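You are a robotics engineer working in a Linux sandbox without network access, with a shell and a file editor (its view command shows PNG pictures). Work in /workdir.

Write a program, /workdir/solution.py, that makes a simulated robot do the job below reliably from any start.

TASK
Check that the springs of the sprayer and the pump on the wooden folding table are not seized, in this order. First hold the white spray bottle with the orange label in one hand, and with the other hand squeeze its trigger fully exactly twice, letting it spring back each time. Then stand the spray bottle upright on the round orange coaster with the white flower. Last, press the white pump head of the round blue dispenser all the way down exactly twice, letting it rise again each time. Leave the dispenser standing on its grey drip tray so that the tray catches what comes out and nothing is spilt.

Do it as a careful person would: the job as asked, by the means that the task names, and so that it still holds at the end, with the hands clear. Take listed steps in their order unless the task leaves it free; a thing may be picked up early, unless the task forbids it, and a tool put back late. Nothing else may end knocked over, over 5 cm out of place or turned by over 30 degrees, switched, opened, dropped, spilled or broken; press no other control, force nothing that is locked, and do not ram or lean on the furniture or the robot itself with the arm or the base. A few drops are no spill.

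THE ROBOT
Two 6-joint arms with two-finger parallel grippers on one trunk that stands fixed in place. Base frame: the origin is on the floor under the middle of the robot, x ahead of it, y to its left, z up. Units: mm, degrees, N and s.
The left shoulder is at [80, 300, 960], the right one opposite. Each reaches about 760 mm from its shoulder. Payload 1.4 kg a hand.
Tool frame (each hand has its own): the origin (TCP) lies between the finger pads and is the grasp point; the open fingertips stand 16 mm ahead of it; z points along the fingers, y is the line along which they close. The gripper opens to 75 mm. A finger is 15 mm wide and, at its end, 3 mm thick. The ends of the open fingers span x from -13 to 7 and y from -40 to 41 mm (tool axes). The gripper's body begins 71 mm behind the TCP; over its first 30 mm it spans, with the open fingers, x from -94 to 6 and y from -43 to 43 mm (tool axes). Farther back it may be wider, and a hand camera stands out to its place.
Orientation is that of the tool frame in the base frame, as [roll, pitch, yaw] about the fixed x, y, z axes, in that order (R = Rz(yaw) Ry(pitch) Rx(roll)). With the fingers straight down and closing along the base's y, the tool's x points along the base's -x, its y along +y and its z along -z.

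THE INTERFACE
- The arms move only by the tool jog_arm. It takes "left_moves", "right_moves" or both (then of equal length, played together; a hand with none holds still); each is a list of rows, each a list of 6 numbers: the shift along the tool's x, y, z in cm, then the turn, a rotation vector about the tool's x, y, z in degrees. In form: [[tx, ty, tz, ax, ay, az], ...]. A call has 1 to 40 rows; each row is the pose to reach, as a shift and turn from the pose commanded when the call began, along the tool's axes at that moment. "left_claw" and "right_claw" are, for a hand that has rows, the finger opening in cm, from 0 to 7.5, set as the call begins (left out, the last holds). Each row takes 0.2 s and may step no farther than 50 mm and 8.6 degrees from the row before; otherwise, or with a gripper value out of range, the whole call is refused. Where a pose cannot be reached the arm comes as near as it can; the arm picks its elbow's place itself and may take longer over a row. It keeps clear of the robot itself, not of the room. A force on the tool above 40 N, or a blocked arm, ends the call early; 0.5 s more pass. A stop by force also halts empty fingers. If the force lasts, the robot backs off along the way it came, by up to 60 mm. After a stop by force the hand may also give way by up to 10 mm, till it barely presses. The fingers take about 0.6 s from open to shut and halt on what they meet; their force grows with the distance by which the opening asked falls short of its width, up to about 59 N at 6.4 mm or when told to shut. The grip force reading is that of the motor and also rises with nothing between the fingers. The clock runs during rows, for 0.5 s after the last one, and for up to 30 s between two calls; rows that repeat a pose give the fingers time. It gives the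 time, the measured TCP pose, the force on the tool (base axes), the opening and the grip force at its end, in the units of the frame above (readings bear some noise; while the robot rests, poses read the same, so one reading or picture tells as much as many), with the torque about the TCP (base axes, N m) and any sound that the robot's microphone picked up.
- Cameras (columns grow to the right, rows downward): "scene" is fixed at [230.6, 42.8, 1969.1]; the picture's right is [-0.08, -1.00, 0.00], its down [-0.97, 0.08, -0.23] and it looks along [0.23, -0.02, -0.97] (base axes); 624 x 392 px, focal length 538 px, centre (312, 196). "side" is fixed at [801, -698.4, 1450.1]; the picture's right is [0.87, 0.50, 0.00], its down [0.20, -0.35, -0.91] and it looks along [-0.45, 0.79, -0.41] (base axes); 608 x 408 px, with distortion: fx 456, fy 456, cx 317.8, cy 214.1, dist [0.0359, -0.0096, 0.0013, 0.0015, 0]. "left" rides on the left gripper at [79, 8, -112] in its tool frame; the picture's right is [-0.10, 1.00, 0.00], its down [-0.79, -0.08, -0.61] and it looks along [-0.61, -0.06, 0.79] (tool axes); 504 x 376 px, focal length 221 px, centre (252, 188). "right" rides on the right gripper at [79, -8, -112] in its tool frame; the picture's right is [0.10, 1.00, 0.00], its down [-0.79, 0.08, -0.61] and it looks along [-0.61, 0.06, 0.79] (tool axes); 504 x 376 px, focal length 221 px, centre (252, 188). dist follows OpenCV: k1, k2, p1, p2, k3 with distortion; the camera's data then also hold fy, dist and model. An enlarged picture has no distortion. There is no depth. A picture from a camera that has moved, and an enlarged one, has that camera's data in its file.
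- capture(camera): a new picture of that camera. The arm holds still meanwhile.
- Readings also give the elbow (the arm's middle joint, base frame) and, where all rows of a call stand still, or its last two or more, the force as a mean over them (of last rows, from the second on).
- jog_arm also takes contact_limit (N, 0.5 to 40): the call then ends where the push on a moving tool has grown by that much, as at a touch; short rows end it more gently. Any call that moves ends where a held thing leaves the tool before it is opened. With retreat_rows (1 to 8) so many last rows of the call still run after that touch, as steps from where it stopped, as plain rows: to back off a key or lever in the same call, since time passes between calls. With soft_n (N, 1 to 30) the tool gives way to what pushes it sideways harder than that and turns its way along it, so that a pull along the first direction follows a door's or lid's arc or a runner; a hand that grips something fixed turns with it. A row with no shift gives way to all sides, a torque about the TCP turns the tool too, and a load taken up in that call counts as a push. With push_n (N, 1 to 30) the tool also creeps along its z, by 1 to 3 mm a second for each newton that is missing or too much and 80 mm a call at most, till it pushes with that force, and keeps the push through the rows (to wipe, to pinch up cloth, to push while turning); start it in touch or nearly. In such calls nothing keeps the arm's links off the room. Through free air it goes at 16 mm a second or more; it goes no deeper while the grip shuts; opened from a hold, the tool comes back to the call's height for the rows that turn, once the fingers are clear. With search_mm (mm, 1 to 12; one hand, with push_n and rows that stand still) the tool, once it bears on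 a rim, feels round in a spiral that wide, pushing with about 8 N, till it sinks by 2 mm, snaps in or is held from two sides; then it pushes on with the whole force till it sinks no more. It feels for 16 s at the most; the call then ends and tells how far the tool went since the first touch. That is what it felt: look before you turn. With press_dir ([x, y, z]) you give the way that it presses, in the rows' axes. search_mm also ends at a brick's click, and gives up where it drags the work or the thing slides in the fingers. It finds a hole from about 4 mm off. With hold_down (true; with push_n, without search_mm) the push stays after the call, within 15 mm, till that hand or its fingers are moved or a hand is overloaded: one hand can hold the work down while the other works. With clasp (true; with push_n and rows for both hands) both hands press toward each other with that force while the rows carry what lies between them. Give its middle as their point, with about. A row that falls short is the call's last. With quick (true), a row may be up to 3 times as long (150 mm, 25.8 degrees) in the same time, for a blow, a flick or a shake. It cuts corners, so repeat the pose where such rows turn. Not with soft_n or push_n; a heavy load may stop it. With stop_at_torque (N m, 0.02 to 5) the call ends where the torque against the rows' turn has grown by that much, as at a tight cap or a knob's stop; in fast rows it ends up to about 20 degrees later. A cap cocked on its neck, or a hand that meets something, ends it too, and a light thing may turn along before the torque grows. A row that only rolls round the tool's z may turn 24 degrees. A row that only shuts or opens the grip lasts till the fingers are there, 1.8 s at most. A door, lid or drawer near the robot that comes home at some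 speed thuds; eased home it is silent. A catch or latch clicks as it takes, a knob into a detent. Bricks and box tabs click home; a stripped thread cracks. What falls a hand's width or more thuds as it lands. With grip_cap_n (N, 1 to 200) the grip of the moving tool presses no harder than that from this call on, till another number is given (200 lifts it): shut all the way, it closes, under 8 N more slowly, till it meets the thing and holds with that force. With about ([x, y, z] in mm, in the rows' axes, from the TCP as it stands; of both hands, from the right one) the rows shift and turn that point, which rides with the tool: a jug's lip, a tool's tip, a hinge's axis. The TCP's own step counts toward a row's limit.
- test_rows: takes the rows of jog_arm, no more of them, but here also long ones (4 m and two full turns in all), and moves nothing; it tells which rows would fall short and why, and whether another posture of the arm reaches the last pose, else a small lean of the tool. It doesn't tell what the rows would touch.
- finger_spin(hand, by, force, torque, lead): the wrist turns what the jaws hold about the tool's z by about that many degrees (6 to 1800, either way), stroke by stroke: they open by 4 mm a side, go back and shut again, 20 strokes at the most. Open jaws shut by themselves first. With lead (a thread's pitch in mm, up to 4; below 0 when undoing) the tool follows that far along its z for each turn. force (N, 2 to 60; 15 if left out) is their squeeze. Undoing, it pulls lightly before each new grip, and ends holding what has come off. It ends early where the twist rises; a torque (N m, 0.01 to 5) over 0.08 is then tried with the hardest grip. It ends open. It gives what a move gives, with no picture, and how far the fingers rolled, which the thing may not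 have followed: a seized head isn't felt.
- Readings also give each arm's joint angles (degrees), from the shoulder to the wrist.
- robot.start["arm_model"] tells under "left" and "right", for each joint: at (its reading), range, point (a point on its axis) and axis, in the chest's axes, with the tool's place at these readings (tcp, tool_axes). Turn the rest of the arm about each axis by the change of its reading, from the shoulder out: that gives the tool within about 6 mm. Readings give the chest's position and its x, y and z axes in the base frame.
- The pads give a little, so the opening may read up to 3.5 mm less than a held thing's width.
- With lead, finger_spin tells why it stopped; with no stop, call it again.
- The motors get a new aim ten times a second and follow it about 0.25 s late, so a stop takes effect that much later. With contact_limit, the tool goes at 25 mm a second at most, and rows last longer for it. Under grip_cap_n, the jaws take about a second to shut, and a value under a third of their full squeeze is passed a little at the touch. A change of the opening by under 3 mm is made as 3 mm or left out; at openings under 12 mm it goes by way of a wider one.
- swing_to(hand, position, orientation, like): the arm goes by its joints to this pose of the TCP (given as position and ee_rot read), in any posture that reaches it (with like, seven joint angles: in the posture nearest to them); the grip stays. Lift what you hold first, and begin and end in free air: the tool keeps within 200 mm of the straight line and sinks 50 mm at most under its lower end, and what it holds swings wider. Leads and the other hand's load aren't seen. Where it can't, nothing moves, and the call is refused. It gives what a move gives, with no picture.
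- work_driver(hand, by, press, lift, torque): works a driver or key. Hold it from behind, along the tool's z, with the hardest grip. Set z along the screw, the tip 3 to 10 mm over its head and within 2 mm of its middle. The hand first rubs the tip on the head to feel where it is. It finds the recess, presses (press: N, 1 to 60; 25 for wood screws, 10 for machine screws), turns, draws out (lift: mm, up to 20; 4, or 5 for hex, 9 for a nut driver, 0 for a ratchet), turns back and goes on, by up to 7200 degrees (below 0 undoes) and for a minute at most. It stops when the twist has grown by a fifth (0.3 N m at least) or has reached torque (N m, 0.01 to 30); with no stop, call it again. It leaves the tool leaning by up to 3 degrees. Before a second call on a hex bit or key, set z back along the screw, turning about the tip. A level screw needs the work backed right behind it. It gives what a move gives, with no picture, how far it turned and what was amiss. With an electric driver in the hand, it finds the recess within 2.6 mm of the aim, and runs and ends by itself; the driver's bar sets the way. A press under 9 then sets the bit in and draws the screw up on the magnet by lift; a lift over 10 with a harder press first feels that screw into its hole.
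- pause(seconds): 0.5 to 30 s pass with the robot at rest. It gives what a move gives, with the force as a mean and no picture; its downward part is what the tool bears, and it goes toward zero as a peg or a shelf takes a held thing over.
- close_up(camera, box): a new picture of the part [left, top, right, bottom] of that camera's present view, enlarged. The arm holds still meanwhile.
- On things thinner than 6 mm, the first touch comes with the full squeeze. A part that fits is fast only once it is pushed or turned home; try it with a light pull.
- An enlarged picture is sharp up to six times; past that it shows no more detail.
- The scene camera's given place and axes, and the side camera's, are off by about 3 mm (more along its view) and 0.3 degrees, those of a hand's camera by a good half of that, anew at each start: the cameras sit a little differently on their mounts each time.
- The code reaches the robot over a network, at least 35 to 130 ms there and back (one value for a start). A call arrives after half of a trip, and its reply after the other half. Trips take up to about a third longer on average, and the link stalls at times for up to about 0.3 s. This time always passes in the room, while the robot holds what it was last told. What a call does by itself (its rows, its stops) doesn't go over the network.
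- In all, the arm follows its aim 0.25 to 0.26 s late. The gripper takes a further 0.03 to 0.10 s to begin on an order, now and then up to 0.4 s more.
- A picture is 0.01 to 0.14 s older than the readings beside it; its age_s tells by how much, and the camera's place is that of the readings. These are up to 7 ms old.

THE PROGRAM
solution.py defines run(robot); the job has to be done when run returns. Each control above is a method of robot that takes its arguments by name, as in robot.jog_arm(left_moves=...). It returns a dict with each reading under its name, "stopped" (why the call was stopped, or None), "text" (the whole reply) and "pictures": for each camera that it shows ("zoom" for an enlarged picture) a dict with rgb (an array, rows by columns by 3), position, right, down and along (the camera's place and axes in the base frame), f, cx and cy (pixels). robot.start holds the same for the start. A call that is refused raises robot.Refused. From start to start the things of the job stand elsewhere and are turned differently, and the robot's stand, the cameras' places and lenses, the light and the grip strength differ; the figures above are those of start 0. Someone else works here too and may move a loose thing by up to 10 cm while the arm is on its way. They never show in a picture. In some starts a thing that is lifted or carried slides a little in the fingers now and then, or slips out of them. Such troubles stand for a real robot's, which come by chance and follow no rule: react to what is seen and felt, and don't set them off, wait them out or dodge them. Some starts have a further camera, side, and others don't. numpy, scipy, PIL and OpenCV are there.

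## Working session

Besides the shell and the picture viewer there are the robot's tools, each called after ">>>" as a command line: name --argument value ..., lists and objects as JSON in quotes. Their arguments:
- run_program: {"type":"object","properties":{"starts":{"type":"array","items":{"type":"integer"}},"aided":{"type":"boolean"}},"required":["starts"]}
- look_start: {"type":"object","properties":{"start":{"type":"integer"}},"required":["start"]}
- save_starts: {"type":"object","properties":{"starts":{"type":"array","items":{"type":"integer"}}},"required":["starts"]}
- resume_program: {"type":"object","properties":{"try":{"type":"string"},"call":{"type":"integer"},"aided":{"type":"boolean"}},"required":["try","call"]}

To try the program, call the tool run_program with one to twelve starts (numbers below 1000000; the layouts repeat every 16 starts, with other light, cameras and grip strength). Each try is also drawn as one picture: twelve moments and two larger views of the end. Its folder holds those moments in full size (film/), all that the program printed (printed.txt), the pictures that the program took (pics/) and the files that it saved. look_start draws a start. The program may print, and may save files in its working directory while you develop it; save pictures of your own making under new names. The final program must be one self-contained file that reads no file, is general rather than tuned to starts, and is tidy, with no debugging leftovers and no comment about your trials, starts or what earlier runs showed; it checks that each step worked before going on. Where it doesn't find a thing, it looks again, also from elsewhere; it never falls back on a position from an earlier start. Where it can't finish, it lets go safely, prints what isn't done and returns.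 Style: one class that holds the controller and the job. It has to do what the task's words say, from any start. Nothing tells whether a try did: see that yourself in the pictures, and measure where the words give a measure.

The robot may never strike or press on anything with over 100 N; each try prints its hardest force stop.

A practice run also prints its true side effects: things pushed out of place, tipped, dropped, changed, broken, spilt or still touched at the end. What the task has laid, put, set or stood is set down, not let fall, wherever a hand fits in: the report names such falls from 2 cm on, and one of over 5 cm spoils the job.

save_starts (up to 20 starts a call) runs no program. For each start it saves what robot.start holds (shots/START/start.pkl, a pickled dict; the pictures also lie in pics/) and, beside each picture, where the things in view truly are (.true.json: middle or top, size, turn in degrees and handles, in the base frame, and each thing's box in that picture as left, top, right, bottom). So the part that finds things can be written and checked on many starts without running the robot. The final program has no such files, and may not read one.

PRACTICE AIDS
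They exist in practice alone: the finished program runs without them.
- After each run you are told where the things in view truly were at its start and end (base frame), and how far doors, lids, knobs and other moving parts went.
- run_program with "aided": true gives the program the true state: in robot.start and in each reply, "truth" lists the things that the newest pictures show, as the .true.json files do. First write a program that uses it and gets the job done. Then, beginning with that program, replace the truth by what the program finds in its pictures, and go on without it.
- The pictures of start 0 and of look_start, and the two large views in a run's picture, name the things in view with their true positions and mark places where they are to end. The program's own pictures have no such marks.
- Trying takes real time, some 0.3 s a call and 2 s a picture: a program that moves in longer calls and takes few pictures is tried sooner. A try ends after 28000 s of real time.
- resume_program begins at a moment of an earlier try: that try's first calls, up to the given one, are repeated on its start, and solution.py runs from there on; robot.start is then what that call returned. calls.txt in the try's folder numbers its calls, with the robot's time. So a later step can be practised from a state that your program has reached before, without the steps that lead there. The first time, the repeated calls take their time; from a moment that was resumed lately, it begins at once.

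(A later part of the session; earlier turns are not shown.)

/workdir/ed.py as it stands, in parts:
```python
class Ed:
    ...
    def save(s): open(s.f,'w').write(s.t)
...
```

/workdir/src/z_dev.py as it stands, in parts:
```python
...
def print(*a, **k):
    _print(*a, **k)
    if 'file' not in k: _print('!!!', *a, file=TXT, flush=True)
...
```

```bash
cd /workdir && cat src/b_job.py
```

```text
# ---------------------------------------------------------------- the robot and the job

# Boxes (low corner, high corner) that hold an open hand, in its tool frame.
HAND = np.array([((-20, -46, -5), (7, 46, 16)), ((-52, -60, -40), (7, 60, -5)),
                 ((-94, -72, -100), (7, 72, -40)), ((-94, -46, -270), (7, 46, -100)),
                 ((0, -32, -145), (104, 32, -95))], float)
FINGERTIP = np.array([7.0, 0.0, 14.0])
STIFFNESS = np.radians([80, 80, 80, 10, 10, 10])  # N m for a degree of each joint
FRICTION = np.array([0.25, 0.75, 0.5, 0.45, 0.3, 0.3])  # degrees by which a joint usually trails
MOST_LAG = 196.0  # an arm that is farther from its command counts as blocked
LEAST_ELBOW = 22.0  # nearer to full stretch the arm is hard to steer
EASY_JOINTS = np.array([0.0, 40.0, 90.0, -20.0, 90.0, 0.0])
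NO_ERROR = np.zeros(9)  # of an arm's six joints, then of its place
HOME = {"left": (np.array([340.0, 340.0, 1120.0]), pointing(0, 20)),
        "right": (np.array([340.0, -340.0, 1120.0]), pointing(0, 20))}
LOOKOUT = {"left": (np.array([340.0, 440.0, 1090.0]), pointing(-25, 50)),
           "right": (np.array([340.0, -440.0, 1090.0]), pointing(25, 50))}
# By how much a thing may be off its guess (turns, shifts); the bottle may lean on the coaster's edge.
LEEWAY = {"bottle": [((0, 0, 8), (8, 8, 0)), ((2.5, 2.5, 8), (8, 8, 0))],
          "coaster": [((0, 0, 0), (12, 12, 0))],
          "dispenser": [((0, 0, 8), (8, 8, 0))]}
# The share of its outline that has to be met in a fixed camera and in a hand's camera.
LEAST_FIT = {"bottle": (0.55, 0.65), "coaster": (0.5, 0.45), "dispenser": (0.55, 0.5)}
OPEN = 7.5
CARRY = 24.0  # height at which the bottle travels, so that it stays upright if it slips
STEPS = 20  # steps of the job that may be begun, repeated ones included


class Job:
    """The controller of both arms and the steps of the job."""

    def __init__(self, robot):
        self.robot = robot
        self.state = robot.start
        pictures = robot.start["pictures"]
        self.cameras = {name: developed(picture) for name, picture in pictures.items()}
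        self.fixed = [name for name in ("scene", "side") if name in pictures]
        self.gains = {name: exposure(pictures[name]) if name in self.fixed else 1.0 for name in pictures}
        self.shifts = {name: np.zeros(3) for name in self.fixed}  # that make these cameras agree
        self.arms = {hand: self.arm_model(hand) for hand in HOME}
        self.joints = {hand: self.read_joints(hand) for hand in HOME}
        self.command = dict(self.joints)
        self.friction = {hand: FRICTION for hand in HOME}
        self.trail = {hand: np.zeros(6) for hand in HOME}  # what friction now takes of the command
        self.error = {hand: NO_ERROR for hand in HOME}
        self.astray = set()  # the hands whose command is known only roughly
        self.things = {}
        self.load = None  # the bottle's pose in the right hand
        self.grip = None  # the right hand's pose at the bottle as it took hold
        self.opening = OPEN  # that frees the right hand from the bottle
        self.squeezes = 0
        self.stood = False  # whether the bottle has been seen on the coaster
        self.presses = 0
        self.eased = False  # whether the spout has been brought clear of the tray's rim

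    # ------------------------------------------------------------ kinematics

    def arm_model(self, hand):
        given = self.state["arm_model"][hand]
        chest = np.array(self.state["chest position"], float), np.array(self.state["chest axes"], float).T
        real = np.linalg.norm(given["axis"], axis=1) > 0.5
        tool = np.array(given["tcp"], float), Rotation.from_matrix(np.transpose(given["tool_axes"])).as_matrix()
        limits = np.array(given["range"], float)[real]
        limits[2, 0] = LEAST_ELBOW
        return dict(real=real, at=np.array(given["at"])[real], range=limits,
                    points=placed(chest, given["point"])[real], tool=chain(chest, tool),
                    axes=unit(np.array(given["axis"])[real] @ chest[1].T))

    def forward(self, hand, joints):
        """The tool's pose, and its turn and shift for a degree of each joint."""
        arm = self.arms[hand]
        link, points, axes = (np.zeros(3), np.eye(3)), [], []
        for point, axis, rotation in zip(arm["points"], arm["axes"],
                                         turn(arm["axes"] * (joints - arm["at"])[:, None])):
            points.append(placed(link, point))
            axes.append(link[1] @ axis)
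            link = chain(link, (point - rotation @ point, rotation))
        tool = chain(link, arm["tool"])
        return tool, np.c_[axes, np.radians(np.cross(axes, tool[0] - points))].T

    def inverse(self, hand, pose, joints, margin=0.5, error=NO_ERROR):
        """Joint readings for a pose, and by how much they miss it."""
        low, high = self.arms[hand]["range"].T + np.outer((margin, -margin), (1, 1, 2.5, 1, 1, 1))
        weights = np.array([3.5, 3.5, 3.5, 1, 1, 1])
        for _ in range(30):
            tool, slopes = self.forward(hand, joints + error[:6])
            miss = weights * np.r_[turn_of(pose[1] @ tool[1].T), pose[0] - error[6:] - tool[0]]
            if np.linalg.norm(miss) < 0.05:
                break
            slopes = weights[:, None] * slopes
            step = np.linalg.solve(slopes.T @ slopes + 0.01 * np.eye(6), slopes.T @ miss)
            joints = np.clip(joints + step / max(1, abs(step).max() / 20), low, high)
        return joints, np.linalg.norm(miss)

    def give(self, hand, joints, way=UP):
        """How far the command has to lead the soft joints for a newton this way at the fingertips."""
        tool, slopes = self.forward(hand, joints)
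        levers = (np.degrees(slopes[3:].T) + np.cross(slopes[:3].T, tool[1] @ FINGERTIP)) @ way
        return levers / 1000 / STIFFNESS

    def borne(self, hand):
        """The weight that the hand bears; below zero, how hard it presses down."""
        give = self.give(hand, self.joints[hand])
        return (self.command[hand] - self.joints[hand] - self.trail[hand]) @ give / (give @ give)

    def reading(self, hand):
        return (np.array(self.state[hand + "_position"], float),
                Rotation.from_euler("xyz", self.state[hand + "_ee_rot"], degrees=True).as_matrix())

    def read_joints(self, hand):
        joints = np.array(self.state[hand + "_joint angles"])[self.arms[hand]["real"]]
        return self.inverse(hand, self.reading(hand), joints, -7)[0]

    def pose(self, hand):
        """Where the hand truly is, by its readings and the errors that its camera has shown."""
        error = self.error[hand]
        return shifted(self.forward(hand, self.joints[hand] + error[:6])[0], error[6:])

    def heading(self, hand):
        return heading_of(self.pose(hand)[1][:, 2])

    def width(self, hand):
        return self.state[hand + "_gripper_width"]

    # ------------------------------------------------------------ motion

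    def jog(self, hand, commands, claw=None, **options):
        """Takes one arm's command through these joint angles; tells why it was stopped, if it was."""
        start = invert(self.forward(hand, self.command[hand])[0])
        poses = [chain(start, self.forward(hand, joints)[0]) for joints in commands]
        options[hand + "_moves"] = [np.r_[shift / 10, turn_of(rotation)].tolist() for shift, rotation in poses]
        if claw is not None:
            options[hand + "_claw"] = claw
        self.state = self.robot.jog_arm(**options)
        before, self.joints = self.joints, {side: self.read_joints(side) for side in HOME}
        self.command[hand] = commands[-1]
        if self.state["stopped"]:  # a stop sets the commands of both arms to where they are
            self.command = {**before, hand: self.joints[hand]}
            self.trail, self.astray = {side: np.zeros(6) for side in HOME}, set(HOME)
        return self.state["stopped"]

    def glide(self, hand, pose, speed, force):
        """One straight move to a true pose, leading the joints by their friction and their load."""
        joints, start = self.joints[hand], self.pose(hand)
        before = self.borne(hand)
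        after = before if force is None else force
        distance, angle = gap(start, pose)
        count = int(max(distance / speed, 6 * angle / speed, 12 * abs(after - before) / speed)) + 1
        path, gives = [joints], [self.give(hand, joints) * before]
        for part in np.arange(1, count + 1) / count:
            goal, miss = self.inverse(hand, between(start, pose, part), path[-1], error=self.error[hand])
            if miss > 20:
                raise RuntimeError(f"the {hand} hand cannot reach where it has to go")
            path.append(goal)
            gives.append(self.give(hand, path[-1]) * (before + part * (after - before)))
        way = np.sign(path[-1] - joints) * (abs(path[-1] - joints) > 0.1)
        self.trail[hand] = np.where(way, way * self.friction[hand], self.command[hand] - joints - gives[0])
        commands = np.vstack([self.command[hand], np.add(path, gives)[1:] + self.trail[hand]])
        commands[:, 2] = np.maximum(commands[:, 2], LEAST_ELBOW - 3)
        rows = []
        for a, b in zip(commands, commands[1:]):
            distance, angle = gap(self.forward(hand, a)[0], self.forward(hand, b)[0])
            rows += list(np.linspace(a, b, int(max(distance / 46, angle / 8)) + 2)[1:])
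        for first in range(0, len(rows), 40):
            if self.jog(hand, rows[first:first + 40]):
                raise RuntimeError(f"the {hand} arm was stopped: {self.state['stopped']}")
        rest = self.command[hand] - self.joints[hand] - self.give(hand, self.joints[hand]) * self.borne(hand)
        learnt = np.clip(way * rest, 0.3 * FRICTION, 2.2 * FRICTION)
        self.friction[hand] = self.friction[hand] + 0.7 * abs(way) * (learnt - self.friction[hand])
        self.trail[hand] = np.where(way, way * self.friction[hand], self.trail[hand])

    def move(self, hand, pose, within=None, speed=30.0, force=None):
        """Moves to a true pose, bearing a force if one is given, and corrects till it is within so many mm."""
        self.glide(hand, pose, speed, force)
        for _ in range(3 if within else 0):
            if gap(self.pose(hand), pose)[0] < within:
                break
            self.glide(hand, pose, speed, None)

    def creep(self, hand, start, goal):
        """Follows a straight line in short steps, each of which makes good the error of the last."""
        count = int(gap(start, goal)[0] / 11) + 1
        for part in np.arange(1, count + 1) / count:
            self.glide(hand, between(start, goal, part), 5, None)

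    def fingers(self, hand, opening, aside=np.zeros(3), **options):
        """Sets the opening while the hand goes along by a little; gives the width that the fingers reach."""
        joints = self.joints[hand]
        change = self.inverse(hand, shifted(self.forward(hand, joints)[0], aside), joints, -7)[0] - joints
        self.jog(hand, [self.command[hand] + change] * 5, opening, **options)
        return self.width(hand)

    def relax(self, hand):
        """In free air, sets the command anew to where the hand is, if its count may have gone astray."""
        if self.load is None and (hand in self.astray or abs(self.command[hand] - self.joints[hand]).max() > 2.5):
            self.astray.discard(hand)
            position, orientation, like = (self.state[hand + key] for key in ("_position", "_ee_rot", "_joint angles"))
            self.state = self.robot.swing_to(hand=hand, position=position, orientation=orientation, like=like)
            self.command[hand], self.trail[hand] = self.joints[hand], np.zeros(6)
            self.joints = {side: self.read_joints(side) for side in HOME}

    # ------------------------------------------------------------ planning

    def hindrances(self, names):
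        """Points on the things that a hand has to keep clear of."""
        points = [np.zeros((1, 3))]
        if "dispenser" in names:
            wall = lathe(*[(z, 62) for z in range(30, 140, 25)], (165, 25), (PUMP_TOP, 20))
            spout = [(x, 0, PUMP_TOP) for x in range(0, 120, 10)]
            tray = [(x, y, 30) for x in range(-65, 116, 20) for y in (-60, -30, 0, 30, 60)]
            points.append(placed(self.things["dispenser"], np.vstack([wall, spout, tray])))
        if "bottle" in names:
            points += [placed(self.things["bottle"], part) for _, part in BOTTLE["parts"]]
        return np.vstack(points)

    def room(self, hand, poses, names=("dispenser",), margin=6.0):
        """The least room that the hand has on straight ways through these poses; none if out of reach."""
        points, joints, least = self.hindrances(names), EASY_JOINTS, np.inf
        steps = [poses[0]]
        for a, b in zip(poses, poses[1:]):
            distance, angle = gap(a, b)
            count = int(max(distance, 4 * angle) / 40) + 1
            steps += [between(a, b, (i + 1) / count) for i in range(count)]
        for pose in steps:
            local = placed(invert(pose), points)[:, None]
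            least = min(least, np.linalg.norm(local - local.clip(HAND[:, 0], HAND[:, 1]), axis=-1).min())
            joints, miss = self.inverse(hand, pose, joints, margin, self.error[hand])
            if miss > 1 or least == 0:
                return 0.0
        return least

    def travel(self, hand, pose):
        """Takes an empty hand to a pose by a way that is clear."""
        start = self.pose(hand)
        high = [shifted(end, max(0, TABLE + 330 - end[0][2]) * UP) for end in (start, pose)]
        routes = [[], [HOME[hand]], high[:1], high[1:], high, [high[0], HOME[hand], high[1]]]
        rooms = [min(30, self.room(hand, [start, *stops, pose], self.things, -3)) for stops in routes]
        if max(rooms) == 0:
            raise RuntimeError(f"there is no clear way for the {hand} hand")
        for stop in (*routes[np.argmax(rooms)], pose):
            self.move(hand, stop, speed=40, force=0)
            self.relax(hand)

    @staticmethod
    def lane(pose, heading, tilt, *stations):
        """Hand poses at (distance back along the heading, height) from a thing's foot."""
        return [(placed(pose, height * UP) - back * level(heading), pointing(heading, tilt))
                for back, height in stations]

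    def can_lift(self, lane, margin, room):
        """Whether the right hand gets along a lane and up from its end."""
        return (self.room("right", lane, margin=margin) > room
                and self.room("right", [shifted(lane[-1], 25 * UP)], margin=margin) > room / 3)

    def body_lane(self, pose, margin, room):
        """The way of the right hand to the bottle's body, from one of its narrow sides."""
        for tilt, height, back in ((23, 57, 4), (27, 50, 10), (19, 67, 2)):
            for side in (0, 180):
                heading = heading_of(pose[1][:, 0]) + side
                lane = self.lane(pose, heading, tilt, (165, height + 65), (95, height + 10), (back, height))
< truncated lines 263-518 >
...elf.carry(pose, speed=8)
        weight = self.borne("right")
        for part in (0.65, 0.3, 0):
            self.carry((np.r_[pose[0][:2], self.held()[0][2]], pose[1]), force=part * weight)
        self.things["bottle"] = np.r_[self.held()[0][:2], pose[0][2]], pose[1]
        self.let_go()

    def let_go(self):
        """Opens the right hand; if it has ridden up the bottle, lowers it, lest the trigger hook on its palm."""
        self.load = None
        self.fingers("right", self.opening)
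        grip = chain(self.things["bottle"], self.grip)
        if self.pose("right")[0][2] > grip[0][2] + 8:
            self.creep("right", self.pose("right"), grip)

    def park(self):
        """Stands the bottle down where it is, but never half on the coaster."""
        place, coaster = np.r_[self.held()[0][:2], TABLE], self.things["coaster"][0]
        if self.borne("right") < 6:  # the table bears part of it, so it has slid down
            self.load = chain(invert(self.pose("right")), (place, self.held()[1]))
        if np.linalg.norm(place - coaster) < 90:
            self.lift()
            place = coaster + 5 * UP
            self.carry(self.upright(place + CARRY * UP, self.heading("right")))
        self.set_down(self.upright(place, self.heading("right")))

    def turn_bottle(self, lane):
        """Takes the bottle by its neck and stands it so that its body can be gripped."""
        pose, heading = self.things["bottle"], heading_of(lane[0][1][:, 2])
        self.grasp(lane, 5.0, 20, 38)
        goals = [(abs(angle) + 6 * rank, place, angle)
                 for rank, place in enumerate(self.places()) for angle in range(-90, 91, 10)]
        for _, place, angle in sorted(goals, key=lambda goal: goal[0]):
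            goal = place, turn((angle + heading_of(pose[1][:, 0])) * UP)
            if self.can_lift(self.neck_lane(goal, heading + angle), 9, 20) and self.body_lane(goal, 13, 35):
                self.carry(shifted(goal, CARRY * UP))
                self.set_down(goal)
                return
        raise RuntimeError("there is no place to turn the bottle in")

    def present_bottle(self):
        """Holds the bottle where the left hand can get at its trigger; gives that hand's heading."""
        for place in self.places():
            for heading in (55, 45, 65, 35, 75, 25):
                pose = self.upright(place + CARRY * UP, heading)
                if (self.room("right", [chain(pose, invert(self.load))], margin=8) > 25
                        and self.room("left", self.trigger_lane(pose, heading - 90), margin=10) > 35):
                    self.bring(pose)
                    self.look_in_hand()
                    if gap(self.held(), pose)[0] > 7:
                        self.carry(pose, 7)
                    return heading - 90
        raise RuntimeError("there is no place where both hands reach the bottle")

    def trigger_pull(self, pose):
        """By how many degrees the left camera sees the trigger pulled."""
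        picture = self.sight("left", BOTTLE_BODY, pose)
        picture["covers"].append((BOTTLE_BODY, pose))
        pivot = chain(pose, (TRIGGER_PIVOT, np.eye(3)))
        halfway = chain(pivot, chain((np.zeros(3), turn([0, -10, 0])), (-TRIGGER_PIVOT, np.eye(3))))
        return 10 - 10 * fit(picture, TRIGGER, halfway, freedom((0, 10, 0), (0, 0, 0), halfway, pivot), True)[2][0]

    def squeeze(self, pose):
        """Pinches the trigger against the collar, with the hand following it halfway, and lets it go."""
        follow = 5 * pose[1][:, 0]
        width = self.fingers("left", 0, follow, grip_cap_n=42)
        self.fingers("left", OPEN, -follow)
        if not 36 < width < 56:
            raise RuntimeError("the trigger was not pulled all the way")
        self.squeezes += 1

    def reach_round(self, heading, start, goal):
        """Creeps in unless that pushes the right hand; tells whether trigger and collar are between the fingers."""
        rest = self.reading("right")
        for part in np.linspace(0, 1, 6)[1:]:
            self.glide("left", between(start, goal, part), 5, None)
            if gap(self.reading("right"), rest)[0] > 3:
                return False
        try:
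            self.sight("left", BOTTLE_BODY, self.held())
        except RuntimeError:
            return False
        off = placed(invert(self.trigger_lane(self.held(), heading)[-1]), self.pose("left")[0])
        return (abs(off) < (9, 6, 7)).all()

    def work_trigger(self):
        heading = self.present_bottle()
        self.look_in_hand()
        if self.knuckle() > 192:
            raise RuntimeError("the right hand holds the bottle too high up")
        lane = self.trigger_lane(self.held(), heading)
        self.fingers("left", OPEN)
        self.travel("left", lane[0])
        self.sight("left", BOTTLE, self.held(), wide=True)
        self.move("left", lane[1], speed=15)
        self.sight("left", BOTTLE, self.held())
        self.creep("left", lane[1], lane[2])
        heights = [0, 4, 7, -3, 2, 5]
        while heights:
            self.look_in_hand()
            pose = self.held()
            lane = self.trigger_lane(pose, heading, heights[0])
            if self.trigger_pull(pose) > 6:
                raise RuntimeError("the trigger has not sprung back")
            if self.squeezes == 2:
                self.move("left", lane[0], speed=15)
                self.travel("left", HOME["left"])
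                return
            if self.knuckle() > 194:
                break
            self.move("left", lane[2], 2, speed=5)
            if self.reach_round(heading, lane[2], lane[3]):
                self.squeeze(pose)
                self.creep("left", lane[3], lane[2])
            else:
                heights.pop(0)
                self.move("left", lane[2], speed=5, force=0)
        raise RuntimeError("the left fingers do not get round the trigger")

    def see_coaster(self):
        """Where the coaster is now; if the arm hides it, looks again with the hand turned about the bottle."""
        pose, aside = self.locate("coaster", self.fixed), self.upright(self.held()[0], 0)
        if pose is None and self.room("right", [self.pose("right"), chain(aside, invert(self.load))], margin=6) > 15:
            self.bring(aside)
            pose = self.locate("coaster", self.fixed)
        self.things["coaster"] = pose or self.things["coaster"]
        return self.things["coaster"]

    def stand_bottle(self):
        """Brings the bottle over the coaster, following that if it has gone elsewhere, and sets it down."""
        self.lift()
        coaster = self.see_coaster()
        for _ in range(3):
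            goal = self.upright(coaster[0] + 5 * UP, heading_of(coaster[0] - self.arms["right"]["points"][0]))
            self.bring(shifted(goal, CARRY * UP))
            picture = self.look_in_hand()
            try:
                self.confirm("coaster")
            except RuntimeError:
                coaster = self.things["coaster"]
                continue
            with suppress(RuntimeError):  # seen at so flat an angle, the felt may only glare
                self.sight("right", COASTER, coaster, False, picture, [(BOTTLE, self.held()), (BOTTLE, goal)])
            self.carry(shifted(goal, 12 * UP), 5)
            self.set_down(goal)
            return

    def on_coaster(self):
        return "coaster" in self.things and gap(self.things["bottle"], self.things["coaster"])[0] < 20

    def work_bottle(self):
        pose = self.things["bottle"]
        heading = min((wrap(heading_of(pose[1][:, 1]) + side) for side in (0, 180)), key=lambda a: abs(a - 20))
        lane, neck = self.body_lane(pose, 7, 20), self.neck_lane(pose, heading)
        if lane is None and self.can_lift(neck, 2, 10):
            self.turn_bottle(neck)
            return
        lane = lane or self.body_lane(pose, 0.5, 3)
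        if lane is None:
            raise RuntimeError("the bottle cannot be reached")
        self.grasp(lane, OPEN, 48, 64)
        self.look_in_hand()
        if self.squeezes < 2:
            self.work_trigger()
        self.stand_bottle()

    # ------------------------------------------------------------ the pump

    def slide_dispenser(self, pose):
        """Nudges the dispenser a little harder each time, till it has slid far enough or leaves the line of the rims.

        Where no camera can watch it, the hand's own advance tells how far it has gone."""
        camera, seen = next(((name, found) for name in self.fixed
                             for found in [self.measure("dispenser", pose, name)] if found), (None, None))
        first, command, tips = seen, self.command["left"], []
        lead = self.give("left", self.joints["left"], -pose[1][:, 0])
        self.eased = True
        self.jog("left", np.linspace(command, command + 2 * lead, 4)[1:])
        for force in np.arange(4, 11, 0.25):
            self.jog("left", command + np.outer((force, force - 2), lead))
            tips.append(self.reading("left")[0])
            seen = seen and self.measure("dispenser", seen, camera)
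            gone = placed(invert(first), seen[0])[:2] if seen else ((tips[-1] - tips[0]) @ pose[1][:, 0], 0)
            if (np.abs(gone) > (7.5, 0.4)).any():
                break
        self.jog("left", np.linspace(self.command["left"], command, 6)[1:])

    def ease_back(self):
        """The spout ends above the tray's rim: slides the dispenser a little back so that it is over the tray."""
        pose = self.things["dispenser"]
        lane = self.foot_lane(pose)
        if lane is None:
            self.eased = True
            return
        self.error["left"] = np.r_[self.error["left"][:6], 0, 0, 0]
        self.fingers("left", 0)
        self.travel("left", lane[0])
        self.confirm("dispenser")
        self.sight("left", DISPENSER_ON_TRAY, pose, wide=True)
        self.move("left", lane[1], speed=15)
        self.sight("left", DISPENSER_ON_TRAY, pose)
        self.enter("left", DISPENSER_ON_TRAY, pose, lane)
        self.creep("left", lane[2], shifted(lane[2], -8 * pose[1][:, 0]))
        self.slide_dispenser(pose)
        self.creep("left", shifted(lane[2], 3 * UP), lane[1])
        self.move("left", lane[0])

    def head_is_up(self, pose):
        picture = self.sight("left", DISPENSER, pose)
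        up, down = (fit(picture, PUMP_HEAD, shifted(pose, -depth * UP), freedom((0, 0, 1.5), (1, 1, 1)))[1]
                    for depth in (0, PUMP_STROKE))
        return up > min(0.6, down)

    def pump_depth(self, pose):
        """How far below the top of the risen head the left camera sees the fingertips."""
        unloaded = self.error["left"]
        self.sight("left", DISPENSER_BODY, pose, wide=True)
        height = placed(self.pose("left"), FINGERTIP)[2]
        self.error["left"] = unloaded
        return pose[0][2] + PUMP_TOP - height

    def press(self, pose, above):
        """Presses the head down, sees that it is at the bottom and lets it rise."""
        bottom = shifted(above, -36 * UP)
        most = min(26, self.strength(self.joints["left"]))
        self.relax("left")
        self.move("left", shifted(above, -13 * UP), speed=4, force=0)
        self.presses += 1
        try:
            self.move("left", bottom, speed=30, force=-min(19.5, most))
            depth = self.pump_depth(pose)
            if depth < PUMP_STROKE - 2:
                self.move("left", bottom, force=-most)
                depth = self.pump_depth(pose)
        finally:
            self.move("left", shifted(above, 5 * UP), force=0)
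        if not PUMP_STROKE - 6 < depth < PUMP_STROKE + 10:
            self.presses -= 1
            raise RuntimeError("the pump head has not gone all the way down")

    def work_pump(self):
        pose = self.things["dispenser"]
        self.error["left"] = np.r_[self.error["left"][:6], 0, 0, 0]
        lane = self.pump_lane(pose)
        self.fingers("left", 0)
        self.travel("left", lane[0])
        self.confirm("dispenser")
        self.sight("left", DISPENSER, pose, wide=True)
        while True:
            self.move("left", lane[1], speed=15)
            if not self.head_is_up(pose):
                raise RuntimeError("the pump head has not risen")
            if self.presses == 2:
                break
            self.enter("left", DISPENSER, pose, lane)
            self.press(pose, lane[2])
        self.move("left", lane[0])

    # ------------------------------------------------------------ the whole job

    def clear_hands(self):
        """Stands down what is still held and takes both hands home."""
        if self.load is not None and self.has_slipped():
            self.things["bottle"] = self.upright(np.r_[self.pose("right")[0][:2], TABLE], self.heading("right"))
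            self.load = None
        for hand in HOME:
            if hand == "right" and self.load is not None:
                self.park()
            if gap(self.pose(hand), HOME[hand])[0] > 40:
                if hand == "right" and self.width(hand) < 10 * self.opening - 5:
                    self.fingers(hand, self.opening)
                self.withdraw(hand)

    def undone(self):
        parts = {"squeezing the trigger twice": self.squeezes == 2,
                 "standing the bottle on the coaster": self.stood,
                 "pressing the pump twice": self.presses == 2}
        return [part for part, done in parts.items() if not done]

    def work(self):
        """Looks at the table with the hands clear and does the next step; tells whether there was one."""
        self.clear_hands()
        self.stood = False
        self.find("bottle")
        if self.on_coaster():  # the bottle may hide it
            self.things["coaster"] = self.locate("coaster", self.fixed) or self.things["coaster"]
        else:
            self.find("coaster")
        self.stood = self.on_coaster()
        self.find("dispenser")
        if self.squeezes < 2 or not self.stood:
            self.work_bottle()
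        elif not self.eased:
            self.ease_back()
        elif self.presses < 2:
            self.work_pump()
        else:
            return False
        return True

    def run(self):
        troubles = RuntimeError, self.robot.Refused
        for hand in HOME:
            with suppress(*troubles):
                self.move(hand, shifted(self.pose(hand), (-10, 0, 110)), speed=40)
                self.move(hand, HOME[hand], speed=45)
        with suppress(*troubles):
            self.align_cameras()
        for _ in range(STEPS):
            try:
                if not self.work():
                    print("The job is done.")
                    return
            except troubles as trouble:
                print(f"Trying again: {trouble}.")
        with suppress(*troubles):
            self.clear_hands()
        print("Not done:", ", ".join(self.undone()) or "the last check")


def run(robot):
    Job(robot).run()
```

```bash
cd /workdir && ls runs/037_start41016/film; cat runs/037_start41016/printed.txt | head -5; cat src/z_dev.py; cat mk.sh; cat ed.py
```

```text
00_0s.png
01_28s.png
02_58s.png
03_99s.png
04_133s.png
05_175s.png
06_217s.png
07_288s.png
08_319s.png
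09_358s.png
10_387s.png
11_423s.png
Trying again: the right arm was stopped: stopped in row 1 (right hand): the held thing left the tool; the commanded pose is now the measured one.
Trying again: the bottle is not to be seen.
Trying again: the bottle is not to be seen.
Trying again: the bottle is not to be seen.
Trying again: the bottle is not to be seen.


import pickle, traceback, sys, time
LOG = []; MOVES = []; TXT = open('dev.txt', 'w'); _fit = fit
def say(*a): print(*a, file=TXT, flush=True)
_print = print
def print(*a, **k):
    _print(*a, **k)
    if 'file' not in k: _print('!!!', *a, file=TXT, flush=True)
def r1(v): return np.round(np.asarray(v, float), 1).tolist()
def fit(picture, shape, guess, ways, wide=False):
    out = _fit(picture, shape, guess, ways, wide)
    if LOG:
        rim = outline(shape, out[0], picture)
        LOG[-1]['fits'].append(dict(px=project(picture, placed(out[0], rim[0]))[0], col=rim[2], met=out[1], guess=guess, pose=out[0], ways=ways, wide=wide, kind=len(shape['parts']),
                                    cam={k: v for k, v in picture.items() if k not in ('rgb', 'maps')}))
    say('      fit#%d %s met %.2f' % (len(LOG) - 1, sys._getframe(1).f_code.co_name, out[1]), 'd', r1(out[0][0] - guess[0]), r1(turn_of(out[0][1] @ guess[1].T)), '|x| %.1f' % np.linalg.norm(out[2]))
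    return out
def who():
    f = sys._getframe(2); n = []
    while f and len(n) < 4:
        if f.f_code.co_name not in ('jog', 'picture', 'run', 'move', 'glide', 'carry', 'work', 'attempt', '<genexpr>', '<listcomp>', 'g'): n.append(f.f_code.co_name)
        if f.f_code.co_name == 'run': break
        f = f.f_back
    return '<'.join(n[:2])
class Dev(Job):
    T = {}; S = {}; calls = 0
    def tell(self, reply):
        self.calls += 1
        for t in reply.get('truth', []):
            n = t['name']; v = r1(t['centre']) + [t.get('yaw'), t.get('tilt'), t.get('now')]
            if any(k in n for k in ('spray', 'coaster', 'detergent', 'odds')) and self.T.get(n) != v:
                if 'trigger' in n or 'pump' in n:
                    if abs((self.T.get(n, [0])[-1] or 0) - (v[-1] or 0)) > 1.5: say('        TRUE', n, v[-1])
                elif n not in self.S or np.abs(np.subtract(self.S[n], v[:5])).max() > 2: say('        TRUE', n[:14], v[:5]); self.S[n] = v[:5]
                self.T[n] = v
    def jog(self, hand, command, *a, **k):
        before = (self.command[hand], self.joints[hand])
        out = super().jog(hand, command, *a, **k); s = self.state; p = self.pose(hand)
        say('%3d %5.1f %s %s' % (self.calls + 1, s['time'], hand[0].upper(), who()), r1(p[0]), 'h%.0f t%.1f' % (heading_of(p[1][:, 2]), -np.degrees(np.arcsin(p[1][2, 2]))),
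            'b%.1f' % self.borne(hand), 'F', np.round(s[hand + '_force']).astype(int).tolist(), 'w', s[hand + '_gripper_width'], s[hand + '_finger_force'], out or '', s.get('sound') or '')
        MOVES.append(dict(hand=hand, who=who(), rows=np.array(command), before=before, joints=self.joints[hand], trail=self.trail[hand], load=self.load is not None, time=s['time'], F=s[hand + '_force'], stop=out))
        self.tell(s); return out
    def picture(self, camera, *a, **k):
        p = super().picture(camera, *a, **k)
        LOG.append(dict(cam=camera, tag=who(), pic={k: v for k, v in p.items() if k != 'maps'}, fits=[], T=dict(self.T), things=dict(self.things), load=self.load,
                        poses={h: self.pose(h) for h in HOME}, read={h: self.reading(h) for h in HOME}, joints=dict(self.joints), error=dict(self.error)))
        return p
    def trigger_pull(self, *a):
        v = super().trigger_pull(*a); say('      PULL', r1(v), 'true', self.T.get('stain spray trigger', [0])[-1]); return v
    def head_is_up(self, *a):
        v = super().head_is_up(*a); say('      UP', v, 'true', self.T.get('detergent pump', [0])[-1]); return v
    def note(self, force, gone):
        say('   PUSH', force, None if gone is None else np.round(gone, 2).tolist())
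    def align_cameras(self):
        super().align_cameras(); say('   ALIGN', {k: r1(v) for k, v in self.shifts.items()}, {k: round(float(v), 2) for k, v in self.gains.items()})
    def clear_hands(self):
        say('=== CLEAR'); super().clear_hands()
    def pump_depth(self, *a):
        v = super().pump_depth(*a); say('      DEPTH', r1(v), 'true', self.T.get('detergent pump', [0])[-1], 'b%.1f' % self.borne('left'), 'most %.1f' % self.strength(self.joints['left'])); return v
class Wrap:
    def __init__(s, r): s.r = r; s.start = r.start; s.Refused = r.Refused; s.job = None
    def __getattr__(s, n):
        def g(**k):
            o = getattr(s.r, n)(**k)
            if n != 'jog_arm': s.job.tell(o)
            return o
        return g
def run(robot):
    w = Wrap(robot); w.job = j = Dev(w); j.tell(robot.start); j.calls = 0; t0 = time.process_time()
    try: j.run()
    except Exception: say(traceback.format_exc()); print(traceback.format_exc().splitlines()[-1])
    def myrun(): j.picture('scene', placed(j.things['dispenser'], [(60, -70, 0), (170, 70, 0)]))
    if 'dispenser' in j.things: myrun()
    say('cpu', time.process_time() - t0)
    pickle.dump(LOG, open('log.pkl', 'wb')); pickle.dump(MOVES, open('moves.pkl', 'wb'))
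#!/bin/sh
cd /workdir
if [ "$1" = final ]; then cat src/a_vision.py src/b_job.py > solution.py; else cat src/a_vision.py src/b_job.py src/z_dev.py > solution.py; fi
cat src/a_vision.py src/b_job.py > core.py
python -c "import core"
class Ed:
    def __init__(s,f): s.f=f; s.t=open(f).read()
    def rep(s,x,y):
        assert s.t.count(x)==1,(s.t.count(x),x); s.t=s.t.replace(x,y); s.save()
    def between(s,a,b,new):
        assert s.t.count(a)==1,(s.t.count(a),a); i=s.t.index(a); k=s.t.index(b,i+1); s.t=s.t[:i]+new+s.t[k:]; s.save()
    def save(s): open(s.f,'w').write(s.t)
B=Ed('/workdir/src/b_job.py'); A=Ed('/workdir/src/a_vision.py'); Z=Ed('/workdir/src/z_dev.py')
```

```bash
cd /workdir && sed -n 258,522p src/b_job.py
```

```text
        """The way of the right hand to the bottle's body, from one of its narrow sides."""
        for tilt, height, back in ((23, 57, 4), (27, 50, 10), (19, 67, 2)):
            for side in (0, 180):
                heading = heading_of(pose[1][:, 0]) + side
                lane = self.lane(pose, heading, tilt, (165, height + 65), (95, height + 10), (back, height))
                if abs(wrap(heading)) < 100 and self.can_lift(lane, margin, room):
                    return lane
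        return None

    def neck_lane(self, pose, heading):
        """The way of the right hand to the bottle's neck, with one finger behind the trigger."""
        return self.lane(pose, heading, 10, (130, 205), (66, 192), (5, 192))

    def knuckle(self):
        """How high the right hand's palm stands at the held bottle."""
        return placed(invert(self.load), (-94, 0, -101))[2]

    def trigger_lane(self, pose, heading, higher=0):
        """The way of the left hand to where it can pinch the trigger against the collar.

        It passes over the right hand, at a slant that keeps the rear finger off the head's tail."""
        side = np.sign(pose[1][:, 1] @ level(heading))
        slant = pose[0], pose[1] @ turn(-17 * side * UP)
        height = np.clip(self.knuckle() + 16, 200, 205) + higher
        return [chain(slant, (np.array([-14.5, -side * back, height + rise]), pointing(90 * side, 6)))
                for back, rise in ((135, 15), (85, 0), (48, 0), (9, 0))]

    def strength(self, joints):
        """How hard the left hand can press down in a posture before its arm counts as blocked."""
        force, tool = 20.0, self.forward("left", joints)[0]
        for _ in range(3):
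            force *= MOST_LAG / gap(tool, self.forward("left", joints - force * self.give("left", joints))[0])[0]
        return force

    def pump_lane(self, pose):
        """The way of the left fingertips to the pump head, in a posture that can press hard."""
        spout, choices = heading_of(pose[1][:, 0]), []
        spot = shifted(pose, -3 * level(spout))
        stations = (60, PUMP_TOP + 15), (0, PUMP_TOP + 15), (0, PUMP_TOP - 25)
        for heading in range(-70, 30, 5):
            for tilt in range(6, 31, 4) if abs(wrap(heading - spout)) < 115 else ():
                tips = self.lane(spot, heading, 25, (135, PUMP_TOP + 10)) + self.lane(spot, heading, tilt, *stations)
                hands = [shifted(tip, -tip[1] @ FINGERTIP) for tip in tips]
                if self.room("left", hands, ("bottle",), 9) > 25:
                    force = self.strength(self.inverse("left", hands[-1], EASY_JOINTS)[0])
                    choices.append((min(force, 26) - 0.02 * abs(heading + 20) - 0.02 * abs(tilt - 18), hands[:3]))
        if not choices:
            raise RuntimeError("the pump cannot be reached")
        return max(choices, key=lambda choice: choice[0])[1]

    def foot_lane(self, pose):
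        """The way of the left fingers, turned flat, to the dispenser's foot below the spout; or None."""
        for tilt in (32, 28, 24):
            axes = pointing(heading_of(pose[1][:, 0]) + 90, tilt) @ turn([0, 0, 90])
            rise = np.tan(np.radians(tilt))
            tips = (20, -150, 120), (76, -62, 48 + 62 * rise), (73, 16, 45 - 16 * rise)
            lane = [(placed(pose, tip) - axes @ FINGERTIP, axes) for tip in tips]
            if self.room("left", lane, ("bottle",), 5) > 10:
                return lane
        return None

    def places(self):
        """Free places on the table for the bottle, the nearest first."""
        bottle, coaster, dispenser = (self.things[name][0] for name in THINGS)
        places = np.array([(bottle[0] - back, bottle[1] + left, TABLE)
                           for back in range(0, 161, 20) for left in range(-160, 161, 20)])
        places = places[(places[:, 0] >= min(bottle[0], coaster[0] + 20, dispenser[0] - 85))
                        & ((places[:, 0] <= dispenser[0]) | (places[:, 1] >= bottle[1]))]
        apart = np.linalg.norm((places[:, None] - self.hindrances(("dispenser",)))[..., :2], axis=-1).min(1)
        crowding = np.maximum(0, 80 - apart) + np.maximum(0, 105 - np.linalg.norm(places - coaster, axis=1))
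        order = np.argsort(np.linalg.norm(places - bottle, axis=1) + 20 * crowding)
        return places[order[apart[order] > 65]]

    # ------------------------------------------------------------ seeing

    def picture(self, camera, points=None):
        """A new picture; with points, enlarged to show them."""
        if points is None:
            return developed(self.robot.capture(camera=camera)["pictures"][camera], self.gains[camera])
        whole = self.cameras[camera]
        pixels, depth = project(whole, points)
        size, margin = np.array(whole["rgb"].shape[1::-1]), 45 * whole["f"] / depth.mean()
        half = size * np.clip(((np.ptp(pixels, axis=0) / 2 + margin) / size).max(), 1 / 12, 0.5)
        middle = np.clip((pixels.min(0) + pixels.max(0)) / 2, half, size - half)
        box = np.rint(np.r_[middle - half, middle + half]).astype(int).tolist()
        return developed(self.robot.close_up(camera=camera, box=box)["pictures"]["zoom"], self.gains[camera])

    def grippers(self):
        return [(gripper_model(self.width(hand)), self.pose(hand)) for hand in HOME]

    def corrected(self, hand, picture, covers=()):
        """A hand camera's picture with the place where that camera truly is."""
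        change = chain(self.pose(hand), invert(self.reading(hand)))
        axes = {key: change[1] @ picture[key] for key in ("right", "down", "along")}
        return dict(picture, position=placed(change, picture["position"]),
                    covers=[*self.grippers(), *covers], **axes)

    def look(self, camera, points=None):
        """A picture from any camera; a fixed one enlarges the points."""
        if camera in HOME:
            return self.corrected(camera, self.picture(camera))
        picture = self.picture(camera, points)
        return dict(picture, position=picture["position"] + self.shifts[camera], covers=self.grippers())

    def measure(self, name, guess, camera):
        """A thing's pose from a close look, or None if it isn't near the guess."""
        picture = self.look(camera, placed(guess, np.vstack([part for _, part in THINGS[name]["parts"]])))
        picture["covers"] += [(THINGS[other], pose) for other, pose in self.things.items()
                              if other not in (name, "coaster")]
        for turns, shifts in LEEWAY[name]:
            pose, met, _ = fit(picture, THINGS[name], guess, freedom(turns, shifts), True)
            if met > LEAST_FIT[name][camera in HOME]:
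                return pose
        return None

    def locate(self, name, cameras):
        """Looks for a thing where it was last, then all over the table; None if it isn't seen."""
        grid = np.stack(np.meshgrid(np.arange(340, 810, 7.0), np.arange(-600, 450, 7.0), TABLE), -1).reshape(-1, 3)
        turns = [turn(angle * UP) for angle in range(0, 360, 360 if name == "coaster" else 15)]
        for everywhere in (False, True) if name in self.things else (True,):
            for camera in cameras:
                guesses = search(self.look(camera), THINGS[name], grid, turns) if everywhere else [self.things[name]]
                for guess in guesses[:2]:
                    pose = self.measure(name, guess, camera)
                    if pose is not None:
                        return pose
        return None

    def align_cameras(self):
        """Shifts the side camera so that it sees the bottle where the scene camera does."""
        poses = [self.locate("bottle", [camera]) for camera in self.fixed]
        if len(poses) == 2 and all(poses) and gap(*poses)[0] < 45:
            self.shifts["side"] = poses[0][0] - poses[1][0]

    def find(self, name):
        """Finds a thing while the hands are at home, if need be with the arms aside and with their cameras."""
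        pose = self.locate(name, self.fixed)
        if pose is None:
            for hand in HOME:
                self.travel(hand, LOOKOUT[hand])
                if name != "bottle":
                    with suppress(RuntimeError):
                        self.sight(hand, BOTTLE, self.things["bottle"], wide=True)
            pose = self.locate(name, self.fixed) or self.locate(name, HOME)
            for hand in HOME:
                self.travel(hand, HOME[hand])
        if pose is None:
            raise RuntimeError(f"the {name} is not to be seen")
        self.things[name] = pose

    def confirm(self, name):
        """Makes sure that a thing has not gone elsewhere."""
        pose = self.locate(name, self.fixed)
        if pose is not None and gap(self.things[name], pose)[0] > 14:
            self.things[name] = pose
            raise RuntimeError(f"the {name} has been moved")

    def sight(self, hand, shape, pose, wide=False, picture=None, covers=()):
        """Learns where the hand truly is from how its camera sees a thing at a known pose."""
        picture, before = picture or self.picture(hand), self.error[hand]
        for scale in (1.0, 0.3) if wide else (0.3,):
            sigma = scale * np.r_[np.full(6, 2.0), np.full(3, 7.0)]
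            tool, slopes = self.forward(hand, self.joints[hand] + self.error[hand][:6])
            slopes[3:] += np.radians(np.cross(slopes[:3].T, pose[0] - tool[0])).T
            ways = -np.c_[slopes, np.eye(6)[:, 3:]] * sigma
            fits = [fit(self.corrected(hand, picture, covers), shape, pose, ways, far) for far in (False, True)]
            _, met, gone = max(fits, key=lambda found: found[1])
            self.error[hand] = self.error[hand] + sigma * gone
        if met < 0.5:
            self.error[hand] = before
            raise RuntimeError(f"the {hand} hand does not see what it is going to")
        return self.corrected(hand, picture)

    def enter(self, hand, shape, pose, lane):
        """Goes from the middle of a lane to its end, and tries again if the hand misses that."""
        for _ in range(3):
            self.creep(hand, lane[1], lane[2])
            if gap(self.pose(hand), lane[2])[0] < 5:
                return
            self.creep(hand, lane[2], lane[1])
            self.sight(hand, shape, pose)
        raise RuntimeError(f"the {hand} hand does not get to its place")

    def withdraw(self, hand):
        """Backs an empty hand straight away from what it is at, and takes it home."""
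        start = self.pose(hand)
        if self.room(hand, [start], self.things, -7) < 25:
            self.move(hand, shifted(start, 4 * UP - 95 * level(self.heading(hand))), speed=15, force=0)
        self.travel(hand, HOME[hand])

    # ------------------------------------------------------------ the bottle

    def held(self):
        return chain(self.pose("right"), self.load)

    def upright(self, place, heading):
        """The held bottle's pose, upright at a place, when the hand has this heading."""
        return place, turn((heading - self.heading("right") + heading_of(self.held()[1][:, 0])) * UP)

    def carry(self, pose, within=None, speed=20.0, force=None):
        self.move("right", chain(pose, invert(self.load)), within, speed, force)

    def has_slipped(self):
        """Whether the fingers are empty, or the arm has sprung up as it does without the bottle's weight."""
        return self.width("right") < 20 or self.pose("right")[0][2] > TABLE + self.grip[0][2] + 80

    def look_in_hand(self):
        """Sees how the bottle now sits in the right hand, where it may have slid down."""
        picture, fits = self.picture("right"), []
        for slide, pitch in ((0, 1.5), (10, 4), (26, 4), (42, 4), (60, 4)):
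            guess = shifted(chain(self.pose("right"), invert(self.grip)), -slide * UP)
            ways = freedom((2.5, pitch, 2.5), (5, 2.5, 5), guess, self.pose("right"))
            pose, met, _ = fit(self.corrected("right", picture), BOTTLE, guess, ways, True)
            fits.append((met - (0.04 if slide else 0), pose))
            if met > 0.72:
                break
        met, pose = max(fits, key=lambda found: found[0])
        if met < 0.5 or self.has_slipped():
            raise RuntimeError("the bottle is not in the right hand as it was")
        self.things["bottle"], self.load = pose, chain(invert(self.pose("right")), pose)
        if invert(self.load)[0][2] > 78:
            raise RuntimeError("the bottle has slid far down in the fingers")
        return picture

    def lift(self):
        """Brings the bottle upright to the height at which it travels."""
        pose = self.upright(np.r_[self.held()[0][:2], TABLE + CARRY], self.heading("right"))
        self.carry(pose, force=max(7, self.borne("right")))
        if self.held()[0][2] < pose[0][2] - 5:
            self.carry(pose)

    def bring(self, goal):
        """Carries the bottle in short stretches; if it has slid down, which eases the arm, lifts it again."""
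        start = self.held()
        count = int(gap(start, goal)[0] / 45) + 1
        for part in np.arange(1, count + 1) / count:
            place, rotation = between(start, goal, part)
            self.carry((np.r_[place[:2], goal[0][2]], rotation))
            if self.held()[0][2] > goal[0][2] + 11:
                self.look_in_hand()
                self.lift()

    def grasp(self, lane, opening, low, high):
        """Takes the bottle at the end of a lane, where it is between low and high thick, and lifts it."""
        pose, self.opening = self.things["bottle"], opening
        self.fingers("right", opening)
        self.travel("right", lane[0])
        self.confirm("bottle")
        self.sight("right", BOTTLE, pose, wide=True)
        self.move("right", lane[1], speed=15)
        self.sight("right", BOTTLE, pose)
        self.enter("right", BOTTLE, pose, lane)
        if not low < self.fingers("right", 0, grip_cap_n=50) < high:
            raise RuntimeError("the right hand missed the bottle")
        self.grip = chain(invert(pose), self.pose("right"))
        self.load = invert(self.grip)
        self.lift()

    def set_down(self, pose):
        """Lowers the bottle, hands its weight over and lets go."""
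        self.carry(pose, speed=8)
        weight = self.borne("right")
        for part in (0.65, 0.3, 0):
            self.carry((np.r_[pose[0][:2], self.held()[0][2]], pose[1]), force=part * weight)
        self.things["bottle"] = np.r_[self.held()[0][:2], pose[0][2]], pose[1]
```

```bash
cd /workdir && python3 -c "
from PIL import Image
d='runs/037_start41016/'
fs=[d+'film/01_28s.png',d+'pics/022_right.png',d+'pics/042_scene.png',d+'pics/045_side.png']
ims=[Image.open(f).convert('RGB') for f in fs]
print([i.size for i in ims])
W=Image.new('RGB',(1280,820))
for k,i in enumerate(ims): W.paste(i.resize((640,int(640*i.size[1]/i.size[0]))) if i.size[0]>640 else i,((k%2)*640,(k//2)*410))
W.save('v_41016.png')"
```

```text
[(640, 400), (504, 376), (624, 392), (608, 408)]
```

View /workdir/v_41016.png

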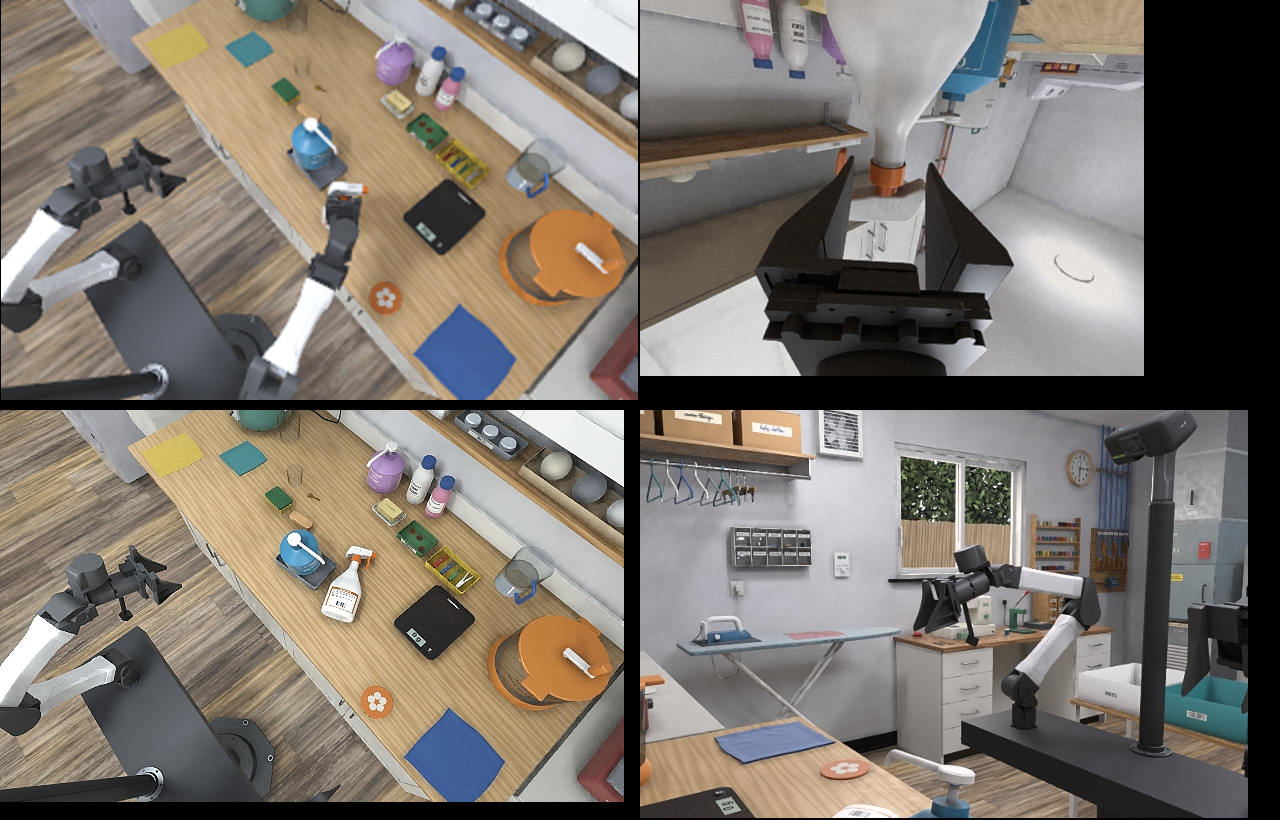

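```bash
cd /workdir && cp solution.py solution_final_run037.py && cp -r src src_run037 && sed -i 's/^STEPS = 20/STEPS = 2/' src/b_job.py && ./mk.sh && sed -i 's/^STEPS = 2 /STEPS = 20 /' src/b_job.py && grep -n "^STEPS" solution.py src/b_job.py
```

```text
solution.py:402:STEPS = 2  # steps of the job that may be begun, repeated ones included
src/b_job.py:28:STEPS = 20  # steps of the job that may be begun, repeated ones included
```

>>> run_program --starts '[41016]' --aided true

```text
start 41016: the program ran to its end; ended at 140 s after 124 calls; force stops 0; side effects: none; picture: runs/038_start41016/film.png
truly, at the start (base frame, mm): stain spray middle [638.0, 5.0, 1015.0], turned 135.0 degrees; stain spray trigger middle [663.0, -21.0, 1105.0], turned to -0.0 degrees (shut 0.0, open 20.0); orange felt coaster with transfer middle [585.0, -251.0, 882.0], turned -31.0 degrees; detergent pump middle [720.0, 217.0, 1076.0], slid to -0.0 (shut 0.0, open 18.0); blue washcloth middle [643.0, -502.0, 883.0], its own corners [[536.0, -405.0, 883.0], [544.0, -603.0, 883.0], [743.0, -595.0, 884.0], [735.0, -398.0, 884.0]], 100% lying open; odds and ends tray middle [720.0, 215.0, 895.0], turned 90.0 degrees; detergent dispenser middle [720.0, 240.0, 980.0], turned 0.0 degrees; spare pacs drawer middle [747.0, -420.0, 750.0], slid to 0.0 (shut 0.0, open 336.0); stain kit drawer middle [747.0, 460.0, 750.0], slid to 0.0 (shut 0.0, open 336.0); kitchen scale tare button middle [814.0, -245.0, 899.0], slid to -0.0 (shut 0.0, open 2.0); stain brush middle [820.0, 380.0, 897.0], turned -80.0 degrees
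truly, at the end (base frame, mm): stain spray middle [585.0, -259.0, 1020.0], turned -173.0 degrees; stain spray trigger middle [621.0, -254.0, 1110.0], turned to -0.0 degrees (shut 0.0, open 20.0); orange felt coaster with transfer middle [585.0, -251.0, 882.0], turned -31.0 degrees; detergent pump middle [720.0, 217.0, 1076.0], slid to -0.0 (shut 0.0, open 18.0); detergent dispenser middle [720.0, 240.0, 980.0], turned 0.0 degrees; blue washcloth middle [643.0, -502.0, 883.0], its own corners [[536.0, -405.0, 883.0], [544.0, -603.0, 883.0], [743.0, -595.0, 884.0], [735.0, -398.0, 884.0]], 100% lying open
truly, parts that move: stain spray trigger turns from 0 (shut) to 20 (open) degrees: -0 at the start, -0 to 20 on the way, -0 at the end; detergent pump slides from 0 (shut) to 18 (open) mm: -0 at the start, -0 to -0 on the way, -0 at the end; spare pacs drawer slides from 0 (shut) to 336 (open) mm: 0 at the start, 0 to 0 on the way, 0 at the end; stain kit drawer slides from 0 (shut) to 336 (open) mm: 0 at the start, 0 to 0 on the way, 0 at the end; kitchen scale tare button slides from 0 (shut) to 2 (open) mm: -0 at the start, -0 to -0 on the way, -0 at the end; sock drawer slides from 0 (shut) to 336 (open) mm: -0 at the start, -0 to -0 on the way, -0 at the end
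Not done: standing the bottle on the coaster, pressing the pump twice
```

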